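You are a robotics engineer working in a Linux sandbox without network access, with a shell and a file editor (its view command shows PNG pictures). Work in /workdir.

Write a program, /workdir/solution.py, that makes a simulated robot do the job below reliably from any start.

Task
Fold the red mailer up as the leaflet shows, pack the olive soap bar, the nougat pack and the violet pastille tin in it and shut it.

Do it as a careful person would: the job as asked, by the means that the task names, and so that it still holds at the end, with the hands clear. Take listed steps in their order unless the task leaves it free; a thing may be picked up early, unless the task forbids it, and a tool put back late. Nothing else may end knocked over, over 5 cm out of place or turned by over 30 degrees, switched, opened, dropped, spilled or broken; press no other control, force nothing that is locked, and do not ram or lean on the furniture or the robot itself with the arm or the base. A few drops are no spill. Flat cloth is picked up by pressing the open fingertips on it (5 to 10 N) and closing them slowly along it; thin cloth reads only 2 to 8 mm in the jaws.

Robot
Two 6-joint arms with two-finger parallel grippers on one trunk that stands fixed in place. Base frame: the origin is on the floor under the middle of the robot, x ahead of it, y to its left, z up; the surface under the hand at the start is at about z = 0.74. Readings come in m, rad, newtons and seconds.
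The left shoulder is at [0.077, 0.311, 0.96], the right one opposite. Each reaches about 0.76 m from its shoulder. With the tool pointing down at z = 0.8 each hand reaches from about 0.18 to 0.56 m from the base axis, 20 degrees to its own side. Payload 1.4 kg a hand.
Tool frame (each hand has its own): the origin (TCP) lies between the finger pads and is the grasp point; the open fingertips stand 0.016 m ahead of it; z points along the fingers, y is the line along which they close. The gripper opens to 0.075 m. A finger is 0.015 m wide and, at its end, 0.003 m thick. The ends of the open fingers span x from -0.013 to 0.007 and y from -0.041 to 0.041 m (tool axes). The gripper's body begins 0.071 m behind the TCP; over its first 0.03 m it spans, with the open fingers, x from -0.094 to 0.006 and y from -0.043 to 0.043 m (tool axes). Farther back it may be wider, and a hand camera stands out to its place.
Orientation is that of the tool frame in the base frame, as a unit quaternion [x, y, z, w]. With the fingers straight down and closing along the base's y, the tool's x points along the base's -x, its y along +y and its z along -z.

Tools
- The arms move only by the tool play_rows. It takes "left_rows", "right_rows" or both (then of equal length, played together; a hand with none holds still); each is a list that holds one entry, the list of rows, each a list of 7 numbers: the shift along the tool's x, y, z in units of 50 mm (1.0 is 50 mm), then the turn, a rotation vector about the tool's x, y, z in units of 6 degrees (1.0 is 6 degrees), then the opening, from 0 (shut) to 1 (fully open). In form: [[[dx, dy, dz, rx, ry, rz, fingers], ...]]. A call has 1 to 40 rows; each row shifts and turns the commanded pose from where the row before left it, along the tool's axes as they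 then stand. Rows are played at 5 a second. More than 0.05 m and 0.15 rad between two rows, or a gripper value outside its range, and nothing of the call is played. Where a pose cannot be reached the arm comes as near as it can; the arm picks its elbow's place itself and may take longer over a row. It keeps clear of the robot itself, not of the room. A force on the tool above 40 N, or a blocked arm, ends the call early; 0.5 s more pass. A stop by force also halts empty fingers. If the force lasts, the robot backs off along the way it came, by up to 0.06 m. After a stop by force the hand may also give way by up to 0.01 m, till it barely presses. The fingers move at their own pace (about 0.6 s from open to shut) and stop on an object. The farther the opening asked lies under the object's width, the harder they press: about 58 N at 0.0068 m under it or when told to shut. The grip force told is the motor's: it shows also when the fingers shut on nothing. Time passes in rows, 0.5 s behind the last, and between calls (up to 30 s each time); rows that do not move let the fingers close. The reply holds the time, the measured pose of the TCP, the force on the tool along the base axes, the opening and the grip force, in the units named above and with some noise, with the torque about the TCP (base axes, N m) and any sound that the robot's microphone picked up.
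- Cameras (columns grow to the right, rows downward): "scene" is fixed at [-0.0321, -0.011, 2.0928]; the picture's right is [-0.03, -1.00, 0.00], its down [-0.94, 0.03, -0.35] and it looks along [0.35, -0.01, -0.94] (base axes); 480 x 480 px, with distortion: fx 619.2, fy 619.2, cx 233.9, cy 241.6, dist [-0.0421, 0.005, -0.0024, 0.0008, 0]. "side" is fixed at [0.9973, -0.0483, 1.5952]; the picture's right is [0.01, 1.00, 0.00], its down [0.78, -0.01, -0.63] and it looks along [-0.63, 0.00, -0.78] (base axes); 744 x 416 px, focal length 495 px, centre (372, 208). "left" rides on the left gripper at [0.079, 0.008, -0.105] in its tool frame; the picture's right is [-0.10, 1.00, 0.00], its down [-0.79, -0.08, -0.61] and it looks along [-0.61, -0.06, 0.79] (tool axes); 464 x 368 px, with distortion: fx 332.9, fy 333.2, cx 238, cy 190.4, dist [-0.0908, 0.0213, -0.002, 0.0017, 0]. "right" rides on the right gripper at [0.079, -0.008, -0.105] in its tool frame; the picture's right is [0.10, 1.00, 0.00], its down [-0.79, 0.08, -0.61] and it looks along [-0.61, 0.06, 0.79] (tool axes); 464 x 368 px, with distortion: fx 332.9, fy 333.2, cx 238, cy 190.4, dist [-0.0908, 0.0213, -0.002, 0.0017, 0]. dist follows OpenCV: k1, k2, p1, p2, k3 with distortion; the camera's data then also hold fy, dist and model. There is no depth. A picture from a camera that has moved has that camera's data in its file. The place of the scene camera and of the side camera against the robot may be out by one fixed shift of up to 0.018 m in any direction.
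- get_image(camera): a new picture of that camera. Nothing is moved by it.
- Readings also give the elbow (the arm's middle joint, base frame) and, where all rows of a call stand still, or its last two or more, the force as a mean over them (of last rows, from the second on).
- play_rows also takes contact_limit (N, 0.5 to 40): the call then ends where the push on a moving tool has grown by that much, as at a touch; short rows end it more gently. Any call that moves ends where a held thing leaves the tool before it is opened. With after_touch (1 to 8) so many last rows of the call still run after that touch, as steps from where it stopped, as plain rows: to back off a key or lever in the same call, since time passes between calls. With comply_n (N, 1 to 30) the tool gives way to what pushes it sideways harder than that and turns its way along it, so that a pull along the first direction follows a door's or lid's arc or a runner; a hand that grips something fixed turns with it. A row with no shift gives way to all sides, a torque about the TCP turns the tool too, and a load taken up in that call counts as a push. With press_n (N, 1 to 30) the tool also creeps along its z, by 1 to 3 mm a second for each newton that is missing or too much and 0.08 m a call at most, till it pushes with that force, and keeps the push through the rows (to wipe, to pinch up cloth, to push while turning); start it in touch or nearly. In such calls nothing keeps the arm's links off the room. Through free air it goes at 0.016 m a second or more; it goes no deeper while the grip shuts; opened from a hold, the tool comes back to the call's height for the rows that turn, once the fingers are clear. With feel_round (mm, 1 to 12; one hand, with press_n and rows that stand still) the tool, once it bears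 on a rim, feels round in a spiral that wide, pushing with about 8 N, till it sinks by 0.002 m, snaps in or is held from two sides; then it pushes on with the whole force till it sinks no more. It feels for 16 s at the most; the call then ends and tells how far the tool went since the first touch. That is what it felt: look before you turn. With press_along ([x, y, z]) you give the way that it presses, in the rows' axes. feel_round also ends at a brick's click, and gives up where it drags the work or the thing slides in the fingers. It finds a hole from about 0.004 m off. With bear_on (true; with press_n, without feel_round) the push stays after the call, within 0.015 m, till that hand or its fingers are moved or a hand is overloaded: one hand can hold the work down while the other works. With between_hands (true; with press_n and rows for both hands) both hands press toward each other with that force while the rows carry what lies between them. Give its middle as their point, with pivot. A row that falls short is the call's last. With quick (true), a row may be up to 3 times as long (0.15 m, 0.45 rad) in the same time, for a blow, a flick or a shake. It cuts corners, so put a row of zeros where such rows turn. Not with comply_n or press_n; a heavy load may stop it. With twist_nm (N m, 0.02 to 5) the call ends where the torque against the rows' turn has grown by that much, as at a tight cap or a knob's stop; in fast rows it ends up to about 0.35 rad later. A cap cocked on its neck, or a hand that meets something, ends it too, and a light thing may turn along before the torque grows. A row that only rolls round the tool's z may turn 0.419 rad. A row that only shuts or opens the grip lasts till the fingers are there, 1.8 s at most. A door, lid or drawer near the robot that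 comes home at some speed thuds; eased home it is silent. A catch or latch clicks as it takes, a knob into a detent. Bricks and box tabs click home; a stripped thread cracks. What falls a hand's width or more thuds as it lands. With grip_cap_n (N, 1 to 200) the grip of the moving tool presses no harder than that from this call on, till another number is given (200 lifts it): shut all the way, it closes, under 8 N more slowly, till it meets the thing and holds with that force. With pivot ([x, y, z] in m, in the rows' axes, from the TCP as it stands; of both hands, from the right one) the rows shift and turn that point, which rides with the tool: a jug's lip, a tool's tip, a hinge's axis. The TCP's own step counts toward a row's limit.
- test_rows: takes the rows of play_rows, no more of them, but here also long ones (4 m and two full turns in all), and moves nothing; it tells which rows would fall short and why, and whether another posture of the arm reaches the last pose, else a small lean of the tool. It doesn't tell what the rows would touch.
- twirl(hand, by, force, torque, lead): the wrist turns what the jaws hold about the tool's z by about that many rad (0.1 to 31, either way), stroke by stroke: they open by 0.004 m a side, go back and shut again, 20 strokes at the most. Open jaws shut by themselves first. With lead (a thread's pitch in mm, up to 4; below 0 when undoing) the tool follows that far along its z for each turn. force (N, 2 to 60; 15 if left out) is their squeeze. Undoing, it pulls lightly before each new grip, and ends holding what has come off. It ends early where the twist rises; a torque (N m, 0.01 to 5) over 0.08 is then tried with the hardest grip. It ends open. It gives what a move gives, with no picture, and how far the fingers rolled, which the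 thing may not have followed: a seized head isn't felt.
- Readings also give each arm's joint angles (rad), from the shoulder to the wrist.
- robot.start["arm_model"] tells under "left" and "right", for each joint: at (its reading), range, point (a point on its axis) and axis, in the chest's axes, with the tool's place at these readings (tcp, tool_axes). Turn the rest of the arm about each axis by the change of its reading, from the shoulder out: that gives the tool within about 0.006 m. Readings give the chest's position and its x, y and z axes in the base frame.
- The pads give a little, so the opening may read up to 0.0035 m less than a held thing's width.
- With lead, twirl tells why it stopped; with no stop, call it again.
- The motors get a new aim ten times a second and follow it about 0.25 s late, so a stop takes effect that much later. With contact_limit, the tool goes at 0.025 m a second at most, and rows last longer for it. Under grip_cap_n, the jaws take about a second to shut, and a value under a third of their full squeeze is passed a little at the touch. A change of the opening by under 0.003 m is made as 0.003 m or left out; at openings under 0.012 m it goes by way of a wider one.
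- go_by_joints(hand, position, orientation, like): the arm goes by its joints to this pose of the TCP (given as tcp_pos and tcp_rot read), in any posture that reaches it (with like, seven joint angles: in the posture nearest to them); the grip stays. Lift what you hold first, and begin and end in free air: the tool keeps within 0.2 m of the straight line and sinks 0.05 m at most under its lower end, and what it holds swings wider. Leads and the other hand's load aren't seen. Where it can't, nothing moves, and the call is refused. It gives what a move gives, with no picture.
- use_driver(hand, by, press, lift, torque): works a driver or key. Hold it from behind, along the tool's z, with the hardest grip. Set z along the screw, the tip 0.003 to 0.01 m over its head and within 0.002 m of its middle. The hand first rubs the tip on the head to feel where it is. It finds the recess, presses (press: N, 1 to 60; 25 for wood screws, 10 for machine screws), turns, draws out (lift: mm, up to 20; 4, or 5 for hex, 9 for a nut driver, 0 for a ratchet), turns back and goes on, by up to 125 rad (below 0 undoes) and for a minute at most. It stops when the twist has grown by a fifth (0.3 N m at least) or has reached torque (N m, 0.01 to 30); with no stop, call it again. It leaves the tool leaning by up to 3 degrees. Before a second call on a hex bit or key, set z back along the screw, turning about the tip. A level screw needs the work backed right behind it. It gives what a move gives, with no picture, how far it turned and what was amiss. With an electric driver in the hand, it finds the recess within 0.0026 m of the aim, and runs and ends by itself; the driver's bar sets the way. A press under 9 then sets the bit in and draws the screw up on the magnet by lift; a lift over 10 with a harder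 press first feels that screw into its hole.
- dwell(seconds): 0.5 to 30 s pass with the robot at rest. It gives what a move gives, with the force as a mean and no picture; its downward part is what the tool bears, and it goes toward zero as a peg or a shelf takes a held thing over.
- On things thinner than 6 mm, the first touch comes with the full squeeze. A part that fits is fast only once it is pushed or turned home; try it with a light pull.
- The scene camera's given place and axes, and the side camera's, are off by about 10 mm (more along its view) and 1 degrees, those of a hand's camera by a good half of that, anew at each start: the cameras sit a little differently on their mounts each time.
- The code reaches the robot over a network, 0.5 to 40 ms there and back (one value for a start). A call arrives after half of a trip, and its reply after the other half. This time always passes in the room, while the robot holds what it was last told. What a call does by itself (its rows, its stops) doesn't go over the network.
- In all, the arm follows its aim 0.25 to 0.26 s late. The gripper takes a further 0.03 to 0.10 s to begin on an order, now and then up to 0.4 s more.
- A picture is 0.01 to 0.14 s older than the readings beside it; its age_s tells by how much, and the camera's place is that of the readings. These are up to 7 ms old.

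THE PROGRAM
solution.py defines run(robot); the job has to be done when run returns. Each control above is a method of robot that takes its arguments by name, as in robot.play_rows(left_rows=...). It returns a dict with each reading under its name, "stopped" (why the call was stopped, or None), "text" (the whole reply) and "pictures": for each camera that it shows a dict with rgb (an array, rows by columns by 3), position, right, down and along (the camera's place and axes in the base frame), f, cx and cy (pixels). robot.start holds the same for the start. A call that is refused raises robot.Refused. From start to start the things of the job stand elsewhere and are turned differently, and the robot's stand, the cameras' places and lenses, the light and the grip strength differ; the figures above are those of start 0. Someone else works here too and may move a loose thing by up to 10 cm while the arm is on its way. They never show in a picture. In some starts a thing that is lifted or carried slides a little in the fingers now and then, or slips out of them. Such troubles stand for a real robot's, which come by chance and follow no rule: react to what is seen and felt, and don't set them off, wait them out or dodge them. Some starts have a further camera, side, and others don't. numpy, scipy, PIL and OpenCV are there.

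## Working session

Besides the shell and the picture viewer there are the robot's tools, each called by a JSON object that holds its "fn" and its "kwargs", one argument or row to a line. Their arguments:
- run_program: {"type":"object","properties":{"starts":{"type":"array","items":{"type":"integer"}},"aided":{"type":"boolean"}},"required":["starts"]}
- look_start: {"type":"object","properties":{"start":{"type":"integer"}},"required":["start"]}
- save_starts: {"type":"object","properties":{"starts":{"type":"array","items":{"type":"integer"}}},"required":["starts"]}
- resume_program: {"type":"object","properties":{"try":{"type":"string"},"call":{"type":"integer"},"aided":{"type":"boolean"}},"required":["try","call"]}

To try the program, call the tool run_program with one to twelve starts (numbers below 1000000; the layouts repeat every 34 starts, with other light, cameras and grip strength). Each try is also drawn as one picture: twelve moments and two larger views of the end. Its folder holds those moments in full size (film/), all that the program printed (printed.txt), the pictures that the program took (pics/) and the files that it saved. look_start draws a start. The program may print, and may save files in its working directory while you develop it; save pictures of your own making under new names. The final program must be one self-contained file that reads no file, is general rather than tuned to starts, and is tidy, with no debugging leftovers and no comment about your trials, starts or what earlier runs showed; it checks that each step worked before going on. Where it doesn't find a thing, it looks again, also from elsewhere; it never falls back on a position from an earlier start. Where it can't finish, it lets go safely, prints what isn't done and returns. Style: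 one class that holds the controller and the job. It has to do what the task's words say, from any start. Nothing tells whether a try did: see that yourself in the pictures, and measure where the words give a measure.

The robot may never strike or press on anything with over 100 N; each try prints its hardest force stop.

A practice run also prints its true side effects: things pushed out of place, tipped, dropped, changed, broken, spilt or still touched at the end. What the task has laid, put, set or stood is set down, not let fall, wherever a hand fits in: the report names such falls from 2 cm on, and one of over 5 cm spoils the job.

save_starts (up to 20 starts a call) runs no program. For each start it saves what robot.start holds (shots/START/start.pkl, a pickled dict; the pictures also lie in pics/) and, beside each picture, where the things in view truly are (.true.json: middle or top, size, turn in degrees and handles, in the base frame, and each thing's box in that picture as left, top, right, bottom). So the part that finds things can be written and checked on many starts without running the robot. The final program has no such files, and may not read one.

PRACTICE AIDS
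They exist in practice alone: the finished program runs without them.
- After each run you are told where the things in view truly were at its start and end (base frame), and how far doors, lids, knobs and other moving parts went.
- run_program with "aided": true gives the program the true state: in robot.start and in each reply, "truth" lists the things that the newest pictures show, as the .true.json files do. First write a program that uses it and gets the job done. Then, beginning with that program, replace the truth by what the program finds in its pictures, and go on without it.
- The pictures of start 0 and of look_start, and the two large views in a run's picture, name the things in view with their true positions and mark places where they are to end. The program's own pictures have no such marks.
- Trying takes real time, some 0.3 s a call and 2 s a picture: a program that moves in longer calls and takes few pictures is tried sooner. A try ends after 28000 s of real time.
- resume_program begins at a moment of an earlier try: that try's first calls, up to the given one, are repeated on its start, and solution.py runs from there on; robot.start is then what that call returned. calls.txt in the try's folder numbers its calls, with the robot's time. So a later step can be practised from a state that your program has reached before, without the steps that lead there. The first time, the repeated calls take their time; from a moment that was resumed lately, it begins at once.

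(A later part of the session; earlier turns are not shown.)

```bash
cd /workdir && ls && wc -l src/* && cat src/40_fold.py
```

```text
__pycache__
dev
pics
runs
shots
solution.py
src
src_074
src_076
src_082
src_083b
src_084
src_085
src_pre_tidy
start0
tmp
   193 src/00_head.py
   223 src/10_arm.py
    22 src/15_hand.py
   117 src/17_route.py
   220 src/20_see.py
   132 src/22_track.py
   139 src/25_table.py
   149 src/30_cal.py
   285 src/40_fold.py
    64 src/42_plan.py
   251 src/45_goods.py
   376 src/50_steps.py
   118 src/60_job.py
  2289 total

    # ------------------------------------------------------------------ strokes

    def crease(self, panel, angle):
        """A panel's rotation and shift, as frames gives them, were it folded to this angle."""
        return self.frames(fold={**self.fold, panel: angle})[panel]

    @staticmethod
    def between(keys, steps):
        """Values from key to key, no step in any column larger than the one given for it."""
        keys = np.array(keys, float)
        values = [keys[0]] if len(keys) == 1 else []
        for key, following in zip(keys, keys[1:]):
            count = int(np.ceil((np.abs(following - key) / steps).max() - 1e-6))
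            values += list(np.linspace(key, following, max(count, 1) + 1)[1:])
        return values

    def stroke(self, panel, edge, yaw, *keys, lift=0.0):
        """Poses in which the pad of the outer finger takes a panel round by a point (a, b) of its edge.

        The tool's yaw is about the one given. Each key gives: the panel's angle, how far the fingertip's leading
        corner reaches past the edge, the push toward the crease, the jaws' opening, and the tool's skew against
        the edge, its pitch, and its roll toward the crease."""
        inward = -PANELS[panel][1]
        sense = inward @ turn('z', yaw)[:, 1]
        path = []
        for angle, bite, push, opening, skew, pitch, roll in self.between(keys, [4, 0.005, 3, 0.15, 7.5, 7.5, 7.5]):
            frame, origin = self.crease(panel, angle)
            axes = self.aim(yaw + sense * skew, pitch, sense * roll)
            corner = origin + frame @ [*edge, 0] + bite * self.aim(yaw, 0, sense * roll)[:, 2]
            across = axes[:, 1] * np.sign(axes[:, 1] @ frame @ (inward + UP))
            path.append((corner + 0.01 * axes[:, 0] + opening * JAW / 2 * across, axes, opening,
                         frame @ (push * inward + lift * UP)))
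        return path

    def touch(self, panel, fold, spot, axes, opening=0.0, finger=0):
        """The pose in which the fingers touch a panel from outside at a spot (a, b), with the creases as in fold.

        With open jaws, finger is the side (tool y) of the one that touches."""
        fold = {**self.fold, **fold}
        family = [panel]
        for name, (parent, *_) in PANELS.items():
            if parent in family and abs(fold[name]) < 15:
                family.append(name)
        outlines = [PANELS[name][3][:, :2].astype('f') for name in family]
        frame, origin = self.frames(fold=fold)[panel]
        points = self.finger_points(0.0)
        points = points[points[:, 1] * finger >= 0] @ axes.T @ frame + [*spot, 0]
        depth = next((point[2] for point in points[np.argsort(-points[:, 2])] if any(
            cv2.pointPolygonTest(outline, point[:2].tolist(), True) > -0.001 for outline in outlines)), 0.0)
        return origin + frame @ [*spot, -depth - CARD / 2] - finger * opening * JAW / 2 * axes[:, 1], axes, opening

    def shove(self, panel, *keys):
        """Poses in which the shut fingers push a panel round from outside.

        Each key gives: the panel's angle, the spot (a, b) of the pattern that the tips are at, and the tool's yaw,
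        pitch and roll."""
        return [self.touch(panel, {panel: angle}, (a, b), self.aim(*lean))
                for angle, a, b, *lean in self.between(keys, [4, 0.012, 0.012, 7, 7, 7])]

    def roll_over(self, side, *keys):
        """Poses in which the inner finger takes a standing side wall's inner half over and down into the box.

        Each key gives: that half's angle from upright, the finger's distance from its crease, the jaws' opening,
        the tool's roll toward the box and the finger's push."""
        s = SIDE[side]
        path = []
        for angle, reach, opening, roll, push in self.between(keys, [6, 0.006, 0.12, 6, 2]):
            fold = {f'{side} outer': 91, f'{side} top': min(angle, 90), f'{side} inner': max(angle - 90, 0)}
            spot, axes = (0.0, s * (0.163 + reach)), self.aim(0, 33, -s * roll)
            pose = self.touch(f'{side} inner', fold, spot, axes, opening, -s)
            path.append((*pose, push * self.frames(fold={**self.fold, **fold})[f'{side} inner'][0][:, 2]))
        return path

    def come_to(self, hand, pose, approach, within):
        """Brings a hand to a pose close to the mailer while nothing holds that, and sees that it is still there."""
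        self.travel(hand, pose, approach)
        self.settle(hand, within)
        box, fold = self.box, dict(self.fold)
        self.track()
        if np.linalg.norm(self.box[:2] - box[:2]) > 0.01 or abs(wrap(self.box[2] - box[2])) > 5:
            raise Hindered('the mailer is no longer where it was')
        self.box, self.fold = box, fold

    def pin(self, hand, panel, a, b, axes, opening=0.0, force=16.0):
        """Presses a panel flat with the fingertips."""
        frame, origin = self.frames()[panel]
        self.come_to(hand, (origin + frame @ [a, b, 0.014], axes, opening), -0.025 * UP, 0.003)
        self.move(hand, (self.at(a, b, CARD),), (None, None, None, -force * UP), step=0.006)

    def get_under(self, hand, panel, edge, yaw, push=5.5):
        """Gets a finger under the edge of a flat panel while the other hand pins the blank.

        The fingertip rocks on the table: one corner lifts the edge by friction, then the other turns in under it.
        Gives the last key of that stroke."""
        holder = OTHER[hand]
        way, crease = PANELS[panel][1:3]
        inward = turn('z', self.box[2]) @ -way
        per_mm = np.degrees(0.001 / (way[:2] @ edge - crease))
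        keys = [(0, 0.0015, push, 0.55, 18, -12, 12), (8 * per_mm, 0, push, 0.55, 18, 14, 12),
                (8 * per_mm, 0, push, 0.55, -10, 20, 25), (20 * per_mm, 0, 3, 0.5, -4, 36, 36)]
        tip, axes, opening, _ = self.stroke(panel, edge, yaw, keys[0])[0]
        self.travel(hand, (tip + 0.008 * (UP - inward), axes, opening), -0.03 * UP)
        self.settle(hand)
        self.move(hand, (tip - 0.008 * inward, None, None, -5 * UP), (tip, None, None, 2 * inward - 5 * UP), step=0.004)
        pressing = self.goal[holder][3][2] * UP
        self.play({hand: self.line(hand, [(None, None, None, push * inward - 4 * UP)]),
                   holder: self.line(holder, [(None, None, None, pressing - push / 3 * inward)])})
        if (tip - self.pose(hand)[0]) @ inward > 0.004:
            self.move(hand, (None, None, None, (push + 2) * inward - 3 * UP))
        path = self.stroke(panel, edge, yaw, *keys)
        downs = np.interp(np.arange(len(path)), [-1, 3, 7, len(path) - 1], [4, 2, 1, 0])
        self.play({hand: [(*pose[:3], pose[3] - down * UP) for pose, down in zip(path, downs)]})
        return keys[-1]

    def carry(self, hand, panel, *keys):
        """Poses in which a hand that pinches a panel moves the mailer.

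        Each key gives: the mailer's pose, the floor's tilt, the panel's angle and the push down on the table."""
        frame, origin = self.frames()[panel]
        tip, axes, opening, force = self.goal[hand]
        tip, axes = frame.T @ (tip - origin), frame.T @ axes
        start = (*self.box, self.fold['floor'], self.fold[panel], -force[2])
        path = []
        for *box, tilt, angle, press in self.between([start, *keys], [0.012, 0.012, 4, 4, 4, 2]):
            self.box, self.fold['floor'], self.fold[panel] = np.array(box), tilt, angle
            frame, origin = self.frames()[panel]
            path.append((origin + frame @ tip, frame @ axes, opening, -press * UP))
        return path

    def pinch_pose(self, box, side, b, pitch):
        """The pose of jaws round the front wall, with their camera to one side and b off the middle toward it."""
        frame, origin = self.frames(box)['front']
        return origin + frame @ [-0.092, side * b, 0], frame @ turn('y', -90) @ self.lean(-90 * side, pitch)

    def pinch(self, hand, *grip):
        """Pinches the raised front wall from its free edge."""
        tip, axes = self.pinch_pose(self.box, *grip)
        out = -self.frames()['front'][0][:, 0]
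        self.come_to(hand, (tip + 0.04 * out, axes, 0.4), -0.02 * out, 0.002)
        self.move(hand, (tip,), (None, None, 0.0), (None,))
        if not 0.001 < self.width(hand) < 0.008:
            raise Hindered('the front wall is not in the jaws')

    def grip_lasts(self, hand, grip, boxes, space):
        """Through how many of these poses a hand can take the mailer in one grip; the fraction tells how easily."""
        tip, axes = self.pinch_pose(np.zeros(3), *grip)
        card = KDTree(self.card_points(np.zeros(3)))
        ease = np.minimum.accumulate(np.min(
            [self.ease_at(hand, boxes, tip + up * UP, axes, space, card)[0] for up in (0, 0.06)], axis=0))
        return (ease > 0.03).sum() + min(ease[ease > 0.03].min(initial=1), 0.5)

    def slide(self, to):
        """Brings the mailer to a pose by its front wall, in as many grips as the arms' reach demands."""
        for _ in range(4):
            if np.linalg.norm(to[:2] - self.box[:2]) < 0.012 and abs(to[2] - self.box[2]) < 5:
                return
            boxes, space = np.linspace(self.box, to, 13), self.free_space(self.clutter())
            lasts, hand, grip = max((self.grip_lasts(hand, grip, boxes, space), hand, grip) for hand in SIDE
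                                    for grip in itertools.product((1, -1), (0.045, 0), (10, 25, 40)))
            if lasts < 3:
                break
            self.pinch(hand, *grip)
            self.play({hand: self.carry(hand, 'front', (*boxes[int(lasts) - 1], 0, self.fold['front'], 1))})
            self.let_go(hand)
            self.park(hand)
            self.track()
            if lasts > len(boxes):
                return
        raise Hindered('the mailer is out of reach')

    def hold(self, hand, to, b=0.05, pitch=40.0, force=13.0, front=90.0):
        """Takes the mailer by its front wall, b toward the hand's side, slides it to a pose and presses it down."""
        grip = (SIDE[hand], b, pitch)
        if self.grip_lasts(hand, grip, self.box[None], self.free_space(self.clutter())) < 1:
            self.slide(to)
        self.pinch(hand, *grip)
        self.play({hand: self.carry(hand, 'front', (*to, 0, front, 1), (*to, 0, front, force))})
        self.track()

    def let_go(self, hand, opening=0.4):
        self.move(hand, (None, None, None, FREE), (None, None, opening), (None,), (self.goal[hand][0] + 0.07 * UP,))

    def depth_in_blank(self, points, panels=PANELS):
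        """How far inside these panels of the flat blank points (a, b) lie; below zero: how far outside."""
        cell, half = 0.002, 200
        shape = np.zeros((2 * half + 1,) * 2, 'u1')
        for name in panels:
            cv2.fillPoly(shape, [np.round(PANELS[name][3][:, :2] / cell + half).astype('i')], 1)
        shape = cv2.morphologyEx(shape, cv2.MORPH_CLOSE, np.ones((3, 3), 'u1'))
        depth = distance_transform_edt(shape) - distance_transform_edt(1 - shape)
        return self.sample(depth, np.clip(points / cell + half, 0, 2 * half)) * cell

    def digs_in(self, hand, joints, tips):
        """By how many N each N of friction makes the soft arm press harder as its fingertip slides along the table."""
        ways, levers = np.gradient(tips, axis=0), self.levers(hand, joints)
        rises = np.einsum('...j,...jk->...k', levers[..., 2] * JOINT_SOFTNESS, levers)
        return (rises * ways).sum(axis=-1) / (np.linalg.norm(ways, axis=-1) + 1e-6) / rises[..., 2]

    def stances(self, hand, nook, boxes, space):
        """The best ways for a fingertip to stand in a nook while the blank goes through these poses.

        Gives for each the tool's axes, how sure it is (a finger that leans may ride up on the card, one that digs in
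        sticks fast), and pose by pose the motors' angles and how easily it is taken."""
        tips = boxes * [1, 1, 0] + about(2, np.radians(boxes[:, 2])) @ [nook[0] / 1000, nook[1] / 1000, TABLE]
        leans = np.array(list(itertools.product(SIDE[hand] * np.arange(-120, 61, 20), (0, -12, 12, -24, 24, -34, 34))))
        axes = np.array([self.lean(yaw, 0, roll) for yaw, roll in leans])[:, None]
        joints = self.motor_joints(hand, tips, axes)[0]
        room = np.minimum(self.room_on_table(tips).min(axis=0), space(tips + 0.016 * UP) - 0.008)
        ease = np.minimum(self.ease(hand, tips, axes, space), 10 * room)
        ease[:, 0] = np.minimum(ease[:, 0], self.ease(hand, tips[0] + 0.04 * UP, axes[:, 0], space))
        ease = np.minimum.accumulate(np.minimum(ease, 0.3), axis=1)
        digs = (self.digs_in(hand, joints, tips) * (ease > 0.06)).max(axis=1)
        sure = (1 - np.abs(leans[:, 1] / 38) ** 3) * np.interp(digs, [0.5, 0.8, 1.1, 2], [1, 0.8, 0.3, 0.1])
        best = np.argsort(-sure * ((ease > 0.06).sum(axis=1) + 10 * np.maximum(ease, 0).mean(axis=1)))[:12]
        return axes[best, 0], sure[best], joints[best], ease[best]

    def nook_grip(self, boxes):
        """Through how many of these poses two fingertips can take the blank between them, and their nooks and axes."""
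        card, frames = self.card_points(), self.frames()
        space = self.free_space(self.clutter(), card[card[:, 2] > TABLE + 0.02])
        nooks = [nook for nook in NOOKS if frames[nook[3]][0][2, 2] > 0.99]
        stances = {(hand, nook): self.stances(hand, nook, boxes, space) for hand in SIDE for nook in nooks}
        best = (0, 0, None)
        for left, right in itertools.permutations(nooks, 2):
            way = np.degrees(np.arctan2(left[1] - right[1], left[0] - right[0]))
            slant = max(abs(wrap(way - left[2])), abs(wrap(way + 180 - right[2])))
            if slant > 46:
                continue
            axes, sure, joints, ease = zip(stances['left', left], stances['right', right])
            apart = self.apart({'left': joints[0][:, None], 'right': joints[1]})
            ease = np.minimum.accumulate(np.minimum(np.minimum(ease[0][:, None], ease[1]), 5 * apart), axis=-1)
            lasts = (ease > 0.06).sum(axis=-1)
            least = np.where(ease > 0.06, ease, 0.3).min(axis=-1)
            gains = (lasts > 2) * (lasts + 10 * least + 3 * (lasts == len(boxes)))
            scores = gains * np.outer(*sure) * (1 - max(slant - 30, 0) / 35)
            i, j = np.unravel_index(scores.argmax(), scores.shape)
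            best = max(best, (scores[i, j], lasts[i, j], {'left': (left, axes[0][i]), 'right': (right, axes[1][j])}),
                       key=lambda choice: choice[0])
        return best[1:]

    def in_nook(self, nook, axes, out=0.0):
        """The place of a fingertip that stands in a nook of the blank, or so far out of it."""
        a, b, heading, _ = nook
        return self.at(a / 1000, b / 1000, 0) + out * turn('z', self.box[2] + heading)[:, 0] + 0.0025 * axes[:, 0]

    def astray(self, grip):
        """Looks whether the blank has left the way it is dragged along, or a fingertip has lost its nook."""
        box = self.box
        self.track()
        slips = [(self.in_nook(*grip[hand]) - self.pose(hand)[0])[:2] for hand in SIDE]
        return (np.linalg.norm(slips, axis=1).max() > 0.022 or np.linalg.norm(self.box[:2] - box[:2]) > 0.035
                or abs(wrap(self.box[2] - box[2])) > 17)

    def drag(self, boxes, grip):
        """Slides the flat blank through these poses between two fingertips that stand on the table in its nooks.

        It goes stretch by stretch, and ends early where the blank has gone astray."""
        def place(hand, out=0.0):
            return self.in_nook(*grip[hand], out)

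        def push(hand):
            across = place(OTHER[hand]) - place(hand)
            return 3 * across / np.linalg.norm(across) - 3.5 * UP

        for hand in SIDE:
            self.come_to(hand, (place(hand, 0.014) + 0.012 * UP, grip[hand][1], 0.0), -0.03 * UP, 0.002)
        landing = [(None, None, None, -force * UP) for force in (0.7, 1.4, 2.3, 3.5, 3.5)]
        self.play({hand: self.line(hand, [(place(hand, 0.014),), *landing, (place(hand), None, None, push(hand)),
                                          (None,)], 0.005) for hand in SIDE})
        boxes = self.between(boxes, [0.008, 0.008, 2.5])
        for first in range(0, len(boxes), 6):
            paths = {hand: [self.goal[hand]] for hand in SIDE}
            for box in boxes[first:first + 6]:
                self.box = box
                for hand, path in paths.items():
                    way = place(hand) - path[-1][0]
                    force = push(hand) + 2.5 * way / (np.linalg.norm(way) + 0.001)
                    path.append((place(hand), grip[hand][1], 0.0, force))
            self.play({hand: path[1:] for hand, path in paths.items()})
            if self.astray(grip):
                break
        tips = {hand: self.pose(hand)[0] for hand in SIDE}
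        self.play({hand: self.line(hand, [(tip, None, None, FREE), (tip - push(hand) * 0.0025,), (tip + 0.04 * UP,)])
                   for hand, tip in tips.items()})
```

```bash
cd /workdir && cat src/00_head.py src/10_arm.py
```

```text
"""Folds the red mailer as its leaflet shows, packs the three goods into it and shuts it.

Places on the mailer are given in its own frame: a runs from the middle of the floor toward the lid, b to the left,
z up from the table. Angles are in degrees unless they are joint angles.
"""
import collections
import contextlib
import functools
import itertools
import re

import cv2
import numpy as np
from scipy.ndimage import binary_fill_holes, distance_transform_edt, map_coordinates, median_filter, minimum_filter
from scipy.optimize import least_squares, minimize
from scipy.spatial import ConvexHull, KDTree
from scipy.spatial.transform import Rotation

TABLE = 0.74
CARD = 0.003
SIDE = {'left': 1.0, 'right': -1.0}
OTHER = {'left': 'right', 'right': 'left'}

# The arm: joint ranges (the elbow is never quite stretched), link masses (kg), the motors' stiffness (N m per rad), and
# how far each joint gives under load unseen by its motor (rad per N m).
JOINT_LOW = np.array([-2.583, -1.536, 0.55, -1.536, 0.035, -2.059])
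JOINT_HIGH = np.array([3.019, 2.059, 3.054, 1.536, 3.107, 2.059])
LINK_MASS = np.array([1.2, 1.0, 0.4, 0.8])
JOINT_STIFFNESS = np.array([55.0, 78.0, 54.0, 14.0, 11.5, 11.5])
JOINT_GIVE = np.radians([0.0, 0.06, 0.1, 0.35, 0.0, 0.0])
JOINT_SOFTNESS = 1 / JOINT_STIFFNESS + JOINT_GIVE
ON_ARM = np.insert(np.eye(5)[1:], 1, [(0, 0.6, 0.4, 0, 0), (0, 0.3, 0.7, 0, 0)], axis=0)
TOOL_DOWN = np.diag([-1.0, 1.0, -1.0])
TIP = np.array([0.001, 0.0, 0.016])
WRIST_TO_TIP = np.array([0.044, 0.0, 0.1663]) + TIP
JAW = 0.075
FREE = np.zeros(3)
UP = np.array([0.0, 0.0, 1.0])

# The goods: width and length, and their colours against the table's (log of red/green, green/blue and green).
GOODS = {
    'soap bar': (0.046, 0.07, [(-0.28, 0.14, 0.0)]),
    'nougat pack': (0.032, 0.095, [(-0.17, -0.22, 0.42), (0.12, 0.25, 0.15)]),
    'pastille tin': (0.05, 0.05, [(0.05, -0.62, -0.1), (0.1, -0.95, -0.5)]),
}
THICK = 0.017
# How each is packed: where (a, b) it comes down, how far it then slides toward the back, the heading of its length, the
# tool's pitch, the tilt that keeps the hand off the walls, and the grip (N). The tuck flap needs room along the front,
# the wings along the sides.
Packing = collections.namedtuple('Packing', 'a b slide heading pitch tilt grip')
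PACKING = {
    'soap bar': Packing(0.004, 0.048, 0.003, 0, 33, 18, 10),
    'nougat pack': Packing(0.028, -0.028, 0.004, 90, 18, 20, 6.5),
    'pastille tin': Packing(-0.018, -0.03, 0.008, 0, 22, 0, 10),
}
# How an ear or a wing is pushed round: the fingertips' a on it, then key by key its angle, their b and the tool's yaw.
TUCKS = {
    'back ear': (0.074, [(0, 0.13, 0), (33, 0.13, 0), (90, 0.127, 16), (153, 0.127, 38)]),
    'front ear': (-0.074, [(0, 0.13, 0), (33, 0.13, 0), (90, 0.127, 12), (151, 0.127, 19)]),
    'wing': (0.17, [(0, 0.117, 36), (25, 0.12, 36), (60, 0.13, 36), (156, 0.126, 38)]),
}
# The nooks in the blank's outline that hold a fingertip and are too wide to wedge it: a, b (mm), the heading in which
# each opens, and the panel that has to lie flat for it.
NOOKS = [(-112, 0, 180, 'front')] + [(a, s * b, s * out, panel) for s in (1, -1) for a, b, out, panel in (
    (-61.5, 145.5, 135, 'front'), (61.5, 145.5, 45, 'floor'), (223, 84.5, 55, 'lid'))]
# What each step asks of the place where it is done, in their order: the mailer's possible headings, how far it turns
# from there, how far left of the bare strip's middle it should be, whether the lid stands up, the hand at work, the
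# poses of the hand that holds, and the hardest poses of the one at work. A pose is a, b, z (mm), yaw, pitch and roll.
# A step on the right side is given as its mirror image on the left.
EARS = (range(-16, 17, 4), [0], 0, True, 'left', [(-54, 20, 39, 90, 25, 0), (-54, 20, 109, 90, 25, 0)],
        [(83, 170, 36, 0, 0, -62), (83, 134, 18, 0, 0, -62), (-92, 159, 34, 0, 0, -62)])
WALL = (range(-8, 25, 4), [0], 0, True, 'left', [(-54, -50, 109, 90, 40, 0), (-54, -50, 39, 90, 40, 0)],
        [(8, 235, 2, 18, -12, -12), (107, 162, 153, -10, 0, -62), (-22, 209, 80, 0, 33, -51), (0, 79, 28, 0, 33, 14)])
WING = (range(-12, 21, 4), [0], 0, True, 'left', [(-54, -50, 109, 90, 40, 0), (-54, -50, 39, 90, 40, 0)],
        [(70, 145, 135, 36, 0, -62), (26, 50, 122, 36, 0, -62), (-30, 160, 160, 36, 0, -62)])
STATIONS = {
    'blank': (range(-78, -53, 4), [-8, 8], 0.06, False, 'left', [(139, -26, 73, 90, 22, 40), (97, 0, 3, 90, 22, 40)],
              [(-135, 30, 2, 72, -12, -12), (-109, 15, 44, 72, -12, -12), (-72, 23, 6, 71, -8, -16),
               (-88, 22, 58, 91, 37, -41), (96, 19, 164, 90, 38, -30)]),
    'overbend': (range(-115, -94, 5), [0, 15, 30, 45], 0.06, False, 'left', [],
                 [(-22, 30, 22, 90, 38, 57), (-54, 30, 39, 90, 38, 0)]),
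    'back': (range(-40, -14, 5), [-45, -30, -15, 0, 15], 0.03, False, 'right',
             [(0, 196, 83, 0, 15, 0), (0, 196, 3, 0, 15, 0)],
             [(181, -160, 89, 10, 0, 62), (187, -85, 80, 10, 0, 62), (-14, -40, 45, 10, 0, 35)]),
    'left ears': EARS, 'right ears': EARS, 'right wall': WALL, 'left wall': WALL,
    'packing': (range(-12, 13, 4), [0], 0, True, 'left', [(32, -23, 20, 90, 18, -20), (11, -23, 108, 90, 18, -20)],
                [(0, 51, 25, 0, 33, 18), (0, 35, 108, 0, 33, 18), (-19, -30, 100, 0, 22, 0)]),
    'left wing': WING, 'right wing': WING,
    'lid': (range(-8, 17, 4), [0], 0.06, False, 'left', [],
            [(54, 56, 238, -90, 36, 0), (78, 25, 240, -90, 36, -8), (42, 15, 172, -90, 36, 78),
             (-10, 15, 161, -90, 36, 73)]),
}


def turn(axis, degrees):
    """Rotation matrix about an axis, given as 'x', 'y', 'z' or a unit vector."""
    axis = np.eye(3)['xyz'.index(axis)] if isinstance(axis, str) else np.asarray(axis, float)
    return cv2.Rodrigues(axis * np.radians(degrees))[0]


def about(axis, angles):
    """Rotation matrices about axis 0, 1 or 2, one for each of the angles (rad)."""
    i, j = (axis + 1) % 3, (axis + 2) % 3
    matrices = np.zeros((*np.shape(angles), 3, 3))
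    matrices[..., axis, axis] = 1
    matrices[..., i, i] = matrices[..., j, j] = np.cos(angles)
    matrices[..., j, i] = np.sin(angles)
    matrices[..., i, j] = -matrices[..., j, i]
    return matrices


def spin(vector):
    """Rotation matrix of a rotation vector."""
    return cv2.Rodrigues(np.asarray(vector, float))[0]


def spin_of(matrix):
    """Rotation vector of a rotation matrix."""
    return Rotation.from_matrix(matrix).as_rotvec()


def wrap(degrees, period=360.0):
    return (degrees + period / 2) % period - period / 2


def cutting_pattern():
    """Each panel's parent, the way (a, b) it points from its crease, the crease's place and its outline, in metres."""
    def whole(half):
        return half + [(a, -b) for a, b in reversed(half) if b]

    notch = [(-106.6, 0), (-108.3, 6), (-112.6, 9.6), (-117.2, 10.5)]
    panels = {
        'floor': (None, (-1, 0), -54, whole([(-54, 93.3), (54, 93.3)])),
        'front': ('floor', (-1, 0), 54, whole(notch + [(-117.2, 90), (-54, 90)])),
        'back': ('floor', (1, 0), 54, whole([(54, 90), (117, 90)])),
        'lid': ('back', (1, 0), 117, whole([(117, 82), (221.6, 82)])),
        'flap': ('lid', (1, 0), 221.6,
                 whole([(221.6, 77.7), (259, 77.7), (270, 74.2), (277.3, 65.6), (279.5, 56.4)])),
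    }
    ear = [(56.8, 90), (56.8, 136), (61, 140.1), (99.3, 140.1), (113.6, 114.8), (115.2, 90)]
    halves = {
        'front ear': ('front', 90, [(-a, b) for a, b in ear]),
        'back ear': ('back', 90, ear),
        'outer': ('floor', 93.3, [(-55.8, 93.3), (-55.8, 157.5), (55.8, 157.5), (55.8, 93.3)]),
        'top': ('{} outer', 156.3, [(-51.8, 156.3), (-51.6, 163), (51.6, 163), (51.8, 156.3)]),
        'inner': ('{} top', 163, [(-51.6, 163), (-48.5, 223.8), (48.5, 223.8), (51.6, 163)]),
        'wing': ('lid', 82, [(118.3, 82), (119.7, 90), (124.8, 101), (134, 113.2), (148, 125.8), (164.2, 136.3),
                             (197, 136.3), (216, 82)]),
    }
    for (side, sign), (name, (parent, crease, outline)) in itertools.product(SIDE.items(), halves.items()):
        panels[f'{side} {name}'] = (parent.format(side), (0, sign), crease, [(a, sign * b) for a, b in outline])
    return {name: (parent, np.array([*way, 0.0]), crease / 1000, np.array([(a, b, 0.0) for a, b in outline]) / 1000)
            for name, (parent, way, crease, outline) in panels.items()}


PANELS = cutting_pattern()
# One of the goods in the jaws: the hand, its pose when it took hold, and the outline of the underside in tool axes.
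Load = collections.namedtuple('Load', 'name hand tip axes underside')
# A step of the job: what it is, how it is done, the creases that it may bend, and the stations that it needs clear.
Step = collections.namedtuple('Step', 'what action creases stations', defaults=((), ()))


class Hindered(Exception):
    """One attempt at a step went wrong."""


class MailerJob:
    def __init__(self, robot):
        self.robot = robot
        self.reading = robot.start
        self.offset = {hand: np.zeros(6) for hand in SIDE}
        self.base = {hand: (np.zeros(3), np.eye(3)) for hand in SIDE}
        self.sent = {hand: self.read_pose(hand) for hand in SIDE}
        self.trim = dict.fromkeys(SIDE, np.zeros(6))
        self.goal = {hand: (*self.pose(hand), self.width(hand) / JAW, FREE) for hand in SIDE}
        self.stations = {}
        self.seating = None
        self.load = None
        self.latched = dict.fromkeys(SIDE, False)
        self.wings_in, self.shut = set(), False
        self.mount = {}
        for name, picture in robot.start['pictures'].items():
            place, axes = self.stated_pose(picture)
            tip, tool = self.read_pose(name) if name in SIDE else (np.zeros(3), np.eye(3))
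            self.mount[name] = (tool.T @ (place - tip), tool.T @ axes)
        self.fixed = [name for name in self.mount if name not in SIDE]
        self.box = np.zeros(3)
        self.fold = dict.fromkeys(PANELS, 0.0)
        self.rim = self.rim_points()
        self.wood = dict.fromkeys(self.mount, np.array([0.26, 0.41, 4.87]))
        self.near, self.left, self.right, self.far = 0.0, 0.7, -0.7, np.array([(-1.0, 1.2), (1.0, 1.2)])
        self.goods, self.packed, self.carried, self.decoys = {}, {}, set(), collections.defaultdict(list)
        self.chance = np.random.default_rng(0)

    # ------------------------------------------------------------------ the arms' geometry

    @staticmethod
    def forward(hand, joints):
        """Fingertip, tool axes and the places of shoulder, elbow, both wrist joints and the motor that juts out."""
        s, joints = SIDE[hand], np.moveaxis(joints, -1, 0)
        axes = about(2, -s * joints[0])
        shoulder = np.array([0.06, 0.3 * s, 0.96]) + axes @ [0.02, 0, 0]
        axes = axes @ about(1, joints[1])
        elbow = shoulder + axes @ [0, 0, 0.264]
        axes = axes @ about(1, joints[2] - np.pi / 2)
        knuckle = elbow + axes @ [0.245, 0, 0.06]
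        axes = axes @ about(1, joints[3] - np.pi / 2)
        wrist, motor = knuckle + axes @ [0, 0, -0.074], knuckle + axes @ [0.085, 0, -0.074]
        axes = axes @ about(0, s * (joints[4] - np.pi / 2)) @ about(2, s * joints[5]) @ TOOL_DOWN
        return wrist + axes @ WRIST_TO_TIP, axes, np.stack([shoulder, elbow, knuckle, wrist, motor], axis=-2)

    @staticmethod
    def inverse(hand, tip, axes):
        """Joint angles for a pose, or for the nearest that the arm stretches to, and how far (rad) it falls short."""
        s, crook = SIDE[hand], np.arctan2(0.06, 0.245)
        x, y, z = np.moveaxis(tip - axes @ WRIST_TO_TIP - [0.06, 0.3 * s, 0.96], -1, 0)
        swing = np.arctan2(y, x)
        rest = about(2, -swing) @ axes @ TOOL_DOWN
        pitch = np.arctan2(rest[..., 0, 2], rest[..., 2, 2])
        lean = -np.arcsin(np.clip(rest[..., 1, 2], -1, 1))
        roll = np.arctan2(rest[..., 1, 0], rest[..., 1, 1])
        out, up = np.hypot(x, y) - 0.02 + 0.074 * np.sin(pitch), z + 0.074 * np.cos(pitch)
        upper, lower = 0.264, np.hypot(0.245, 0.06)
        cosine = (out ** 2 + up ** 2 - upper ** 2 - lower ** 2) / (2 * upper * lower)
        bend = np.arccos(np.clip(cosine, -1, np.cos(JOINT_LOW[2] - crook)))
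        lift = np.arctan2(out, up) - np.arctan2(lower * np.sin(bend), upper + lower * np.cos(bend))
        joints = [-s * swing, lift, bend + crook, pitch + np.pi - lift - bend - crook, np.pi / 2 + s * lean, s * roll]
        return np.stack(joints, axis=-1), 3 * np.abs(cosine - np.cos(bend))

    def levers(self, hand, joints):
        """How the fingertip moves (m per rad) with each joint."""
        tips = self.forward(hand, joints[..., None, :] + 1e-5 * np.eye(7, 6, -1))[0]
        return (tips[..., 1:, :] - tips[..., :1, :]) / 1e-5

    def sag(self, hand, joints):
        """How far the links hang beyond their motors under their own weight."""
        _, axes, chain = self.forward(hand, joints)
        chain[..., 4, :] = chain[..., 3, :] + axes @ [0.02, 0, 0.12]
        out = (chain * about(2, -SIDE[hand] * joints[..., 0])[..., None, :, 0]).sum(axis=-1)
        centres, torque = (out[..., :-1] + out[..., 1:]) / 2, np.zeros(joints.shape)
        for i in range(3):
            torque[..., i + 1] = 9.81 * (centres[..., i:] - out[..., i, None]) @ LINK_MASS[i:]
        return JOINT_GIVE * torque

    def read_joints(self, hand):
        return np.delete(self.reading[f'{hand}_joint angles'], 2)

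    def read_pose(self, hand):
        """The fingertip's pose as the motors tell it."""
        return self.forward(hand, self.read_joints(hand))[:2]

    def true_pose(self, hand, joints):
        """The fingertip's true pose at these angles of the motors."""
        tip, axes, _ = self.forward(hand, joints + self.offset[hand] + self.sag(hand, joints))
        shift, tilt = self.base[hand]
        return shift + tilt @ tip, tilt @ axes

    def pose(self, hand):
        return self.true_pose(hand, self.read_joints(hand))

    def motor_joints(self, hand, tip, axes):
        """The motors' angles that bring the fingertip truly to a pose, and the least room (rad) to any limit."""
        shift, tilt = self.base[hand]
        joints, short = self.inverse(hand, (tip - shift) @ tilt, tilt.T @ axes)
        joints = joints - self.offset[hand] - self.sag(hand, joints)
        return joints, np.minimum(joints - JOINT_LOW, JOINT_HIGH - joints).min(axis=-1) - short

    # ------------------------------------------------------------------ moving

    def take(self, reply):
        if 'left_tcp_pos' in reply:
            self.reading = reply
        if self.seating and 'click' in str(reply.get('heard')):
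            self.latched[self.seating] = True
        return reply

    def force(self, hand):
        return np.array(self.reading[f'{hand}_ft_force'])

    def width(self, hand):
        return self.reading[f'{hand}_grip_width']

    def wait(self, seconds):
        if self.take(self.robot.dwell(seconds=seconds))['stopped']:
            self.sent = {hand: self.read_pose(hand) for hand in SIDE}

    def take_up_slack(self, hand):
        """Where a hand is idle but off the pose that it was last asked for, the robot has given that pose up."""
        (tip, axes), (asked_tip, asked_axes) = self.read_pose(hand), self.sent[hand]
        off = max(np.linalg.norm(tip - asked_tip) / 0.007, np.linalg.norm(spin_of(axes.T @ asked_axes)) / 0.03)
        if off > 1 and np.linalg.norm(self.force(hand)) < 4.5:
            self.sent[hand] = tip, axes

    def command(self, hand, tip, axes, force):
        """The pose to ask of the soft motors so that the fingertip truly comes to this one and pushes with a force."""
        joints = self.motor_joints(hand, tip, axes)[0] + self.trim[hand]
        joints = joints + self.levers(hand, joints) @ force * JOINT_SOFTNESS
        return self.forward(hand, np.clip(joints, JOINT_LOW + 0.005, JOINT_HIGH - 0.005))[:2]

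    def rows(self, paths):
        """For paths of equal length: each hand's rows, the pose that each row asks for, and the pose that it serves."""
        rows, asked, served = {hand: [] for hand in paths}, {hand: [self.sent[hand]] for hand in paths}, []
        for index, poses in enumerate(zip(*paths.values())):
            steps = []
            for hand, (tip, axes, opening, force) in zip(paths, poses):
                (was_tip, was_axes), (tip, axes) = asked[hand][-1], self.command(hand, tip, axes, force)
                centre = was_tip - was_axes @ TIP
                steps.append((hand, was_axes, centre, was_axes.T @ (tip - axes @ TIP - centre),
                              spin_of(was_axes.T @ axes), float(np.clip(opening, 0, 1))))
            parts = 1 + int(max(max(np.linalg.norm(shift) / 0.048, np.linalg.norm(rotation) / 0.145)
                                for *_, shift, rotation, _ in steps))
            served += [index] * parts
            for (hand, axes, centre, shift, rotation, opening), part in itertools.product(steps, range(parts)):
                rows[hand].append([*(spin(-rotation * part / parts) @ shift / parts / 0.05).tolist(),
                                   *(np.degrees(rotation) / parts / 6).tolist(), opening])
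                turned = axes @ spin(rotation * (part + 1) / parts)
                asked[hand].append((centre + axes @ shift * (part + 1) / parts + turned @ TIP, turned))
        return rows, asked, served

    def play(self, paths, lives=4, **options):
        """Plays a list of poses (tip, axes, opening, force) for each hand, one a row.

        It goes on after a row that falls short, and where only card has slid from the jaws."""
        length = max(map(len, paths.values()))
        paths = {hand: [(*pose, FREE)[:4] for pose in path + path[-1:] * (length - len(path))]
                 for hand, path in paths.items()}
        rows, asked, served = self.rows(paths)
        for first in range(0, len(served), 40):
            reply = self.take(self.robot.play_rows(**{f'{hand}_rows': [rows[hand][first:first + 40]] for hand in rows},
                                                   **options))
            early = reply['stopped'] or ''.join(re.findall(r'out of reach.*', reply['text']))
            row = re.search(r'row (\d+)', early)
            done = min(first + (int(row[1]) if row else 40), len(served))
            for hand in paths:
                self.sent[hand], self.goal[hand] = asked[hand][done], paths[hand][served[done - 1]]
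            if not early:
                continue
            rest = {hand: path[served[done - 1] + 1:] for hand, path in paths.items()}
            if reply['stopped']:
                self.sent = {hand: self.read_pose(hand) for hand in SIDE}
                rest = {hand: [self.goal[hand], *rest.get(hand, [])] for hand in SIDE}
            for hand in paths:
                self.take_up_slack(hand)
            if not lives or reply['stopped'] and (self.load or 'left the tool' not in early):
                raise Hindered(early)
            if all(rest.values()):
                self.play(rest, lives - 1, **options)
            return

    def line(self, hand, way, step=0.02, swing=6.0):
        """Poses along straight lines through the way's poses; None, or a part left out, keeps what was."""
        tip, axes, opening, force = self.goal[hand]
        path = []
        for pose in way:
            to_tip, to_axes, to_opening, to_force = (
                old if new is None else new for old, new in itertools.zip_longest((tip, axes, opening, force), pose))
            rotation = spin_of(axes.T @ to_axes)
            count = int(np.ceil(max(np.linalg.norm(to_tip - tip) / step, np.linalg.norm(to_force - force) / 4,
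                                    np.degrees(np.linalg.norm(rotation)) / swing, 1) - 1e-6))
            path += [(tip + (to_tip - tip) * t, axes @ spin(rotation * t), opening + (to_opening - opening) * t,
                      force + (to_force - force) * t) for t in np.arange(1, count + 1) / count]
            tip, axes, opening, force = np.array(to_tip, float), to_axes, to_opening, np.array(to_force, float)
        return path

    def move(self, hand, *way, step=0.02, **options):
        self.play({hand: self.line(hand, way, step)}, **options)

    def shift(self, hand, by, step=0.02):
        """Eases off any force and moves the hand straight."""
        self.move(hand, (None, None, None, FREE), (self.goal[hand][0] + by,), step=step)

    def grip(self, hand, opening, **options):
        tip, axes, _, force = self.goal[hand]
        self.play({hand: [(tip, axes, opening, force)] * 2}, **options)

    def settle(self, hand, within=0.0012):
        """In free air: trims the command, joint by joint, till the hand has truly come to its goal."""
        tip, axes = self.goal[hand][:2]
        wanted, before = self.motor_joints(hand, tip, axes)[0], np.inf
        for _ in range(5):
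            miss, joints = np.linalg.norm(tip - self.pose(hand)[0]), self.read_joints(hand)
            if miss < within or np.linalg.norm(self.force(hand)) > (4 if miss > 0.025 else 12):
                break
            if miss > 0.025:
                self.sent[hand], self.trim[hand] = self.read_pose(hand), np.zeros(6)
            else:
                stuck = np.abs(joints - before) < 0.0015
                step = wanted - joints + stuck * np.clip(wanted - joints, -0.006, 0.006)
                self.trim[hand] = (self.trim[hand] + step) / max(np.abs(self.trim[hand] + step).max() / 0.05, 1)
            before = joints
            self.play({hand: [self.goal[hand]]})
        if np.linalg.norm(tip - self.pose(hand)[0]) > within + 0.007:
            raise Hindered(f'the {hand} hand does not get to its place')

    def lag(self, hand):
        """The way from where a hand is to where it should be."""
        return self.goal[hand][0] - self.pose(hand)[0]

    def catch_up(self, hand, way, most=8.0):
        """Under load: pushes harder along a way till the hand is at its goal."""
        for _ in range(3):
            lag, force = self.lag(hand) @ way, self.goal[hand][3]
            if abs(lag) < 0.003 or (force @ way) * np.sign(lag) >= most:
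                break
            self.move(hand, (None, None, None, force + way * np.clip(180 * lag, -3, 3)))

    def follow(self, hand, path, most):
        """Under load: takes a path a few rows at a time, and pushes harder, up to most, the more the hand trails."""
        for first in range(0, len(path), 3):
            push = self.goal[hand][3] + 130 * self.lag(hand)
            push /= max(np.linalg.norm(push) / most, 1)
            self.play({hand: [(*pose[:3], push) for pose in path[first:first + 3]]})

    def aim(self, yaw=0.0, pitch=0.0, roll=0.0):
        """Tool axes as lean gives them, in the mailer's frame."""
        return self.lean(yaw + self.box[2], pitch, roll)
```

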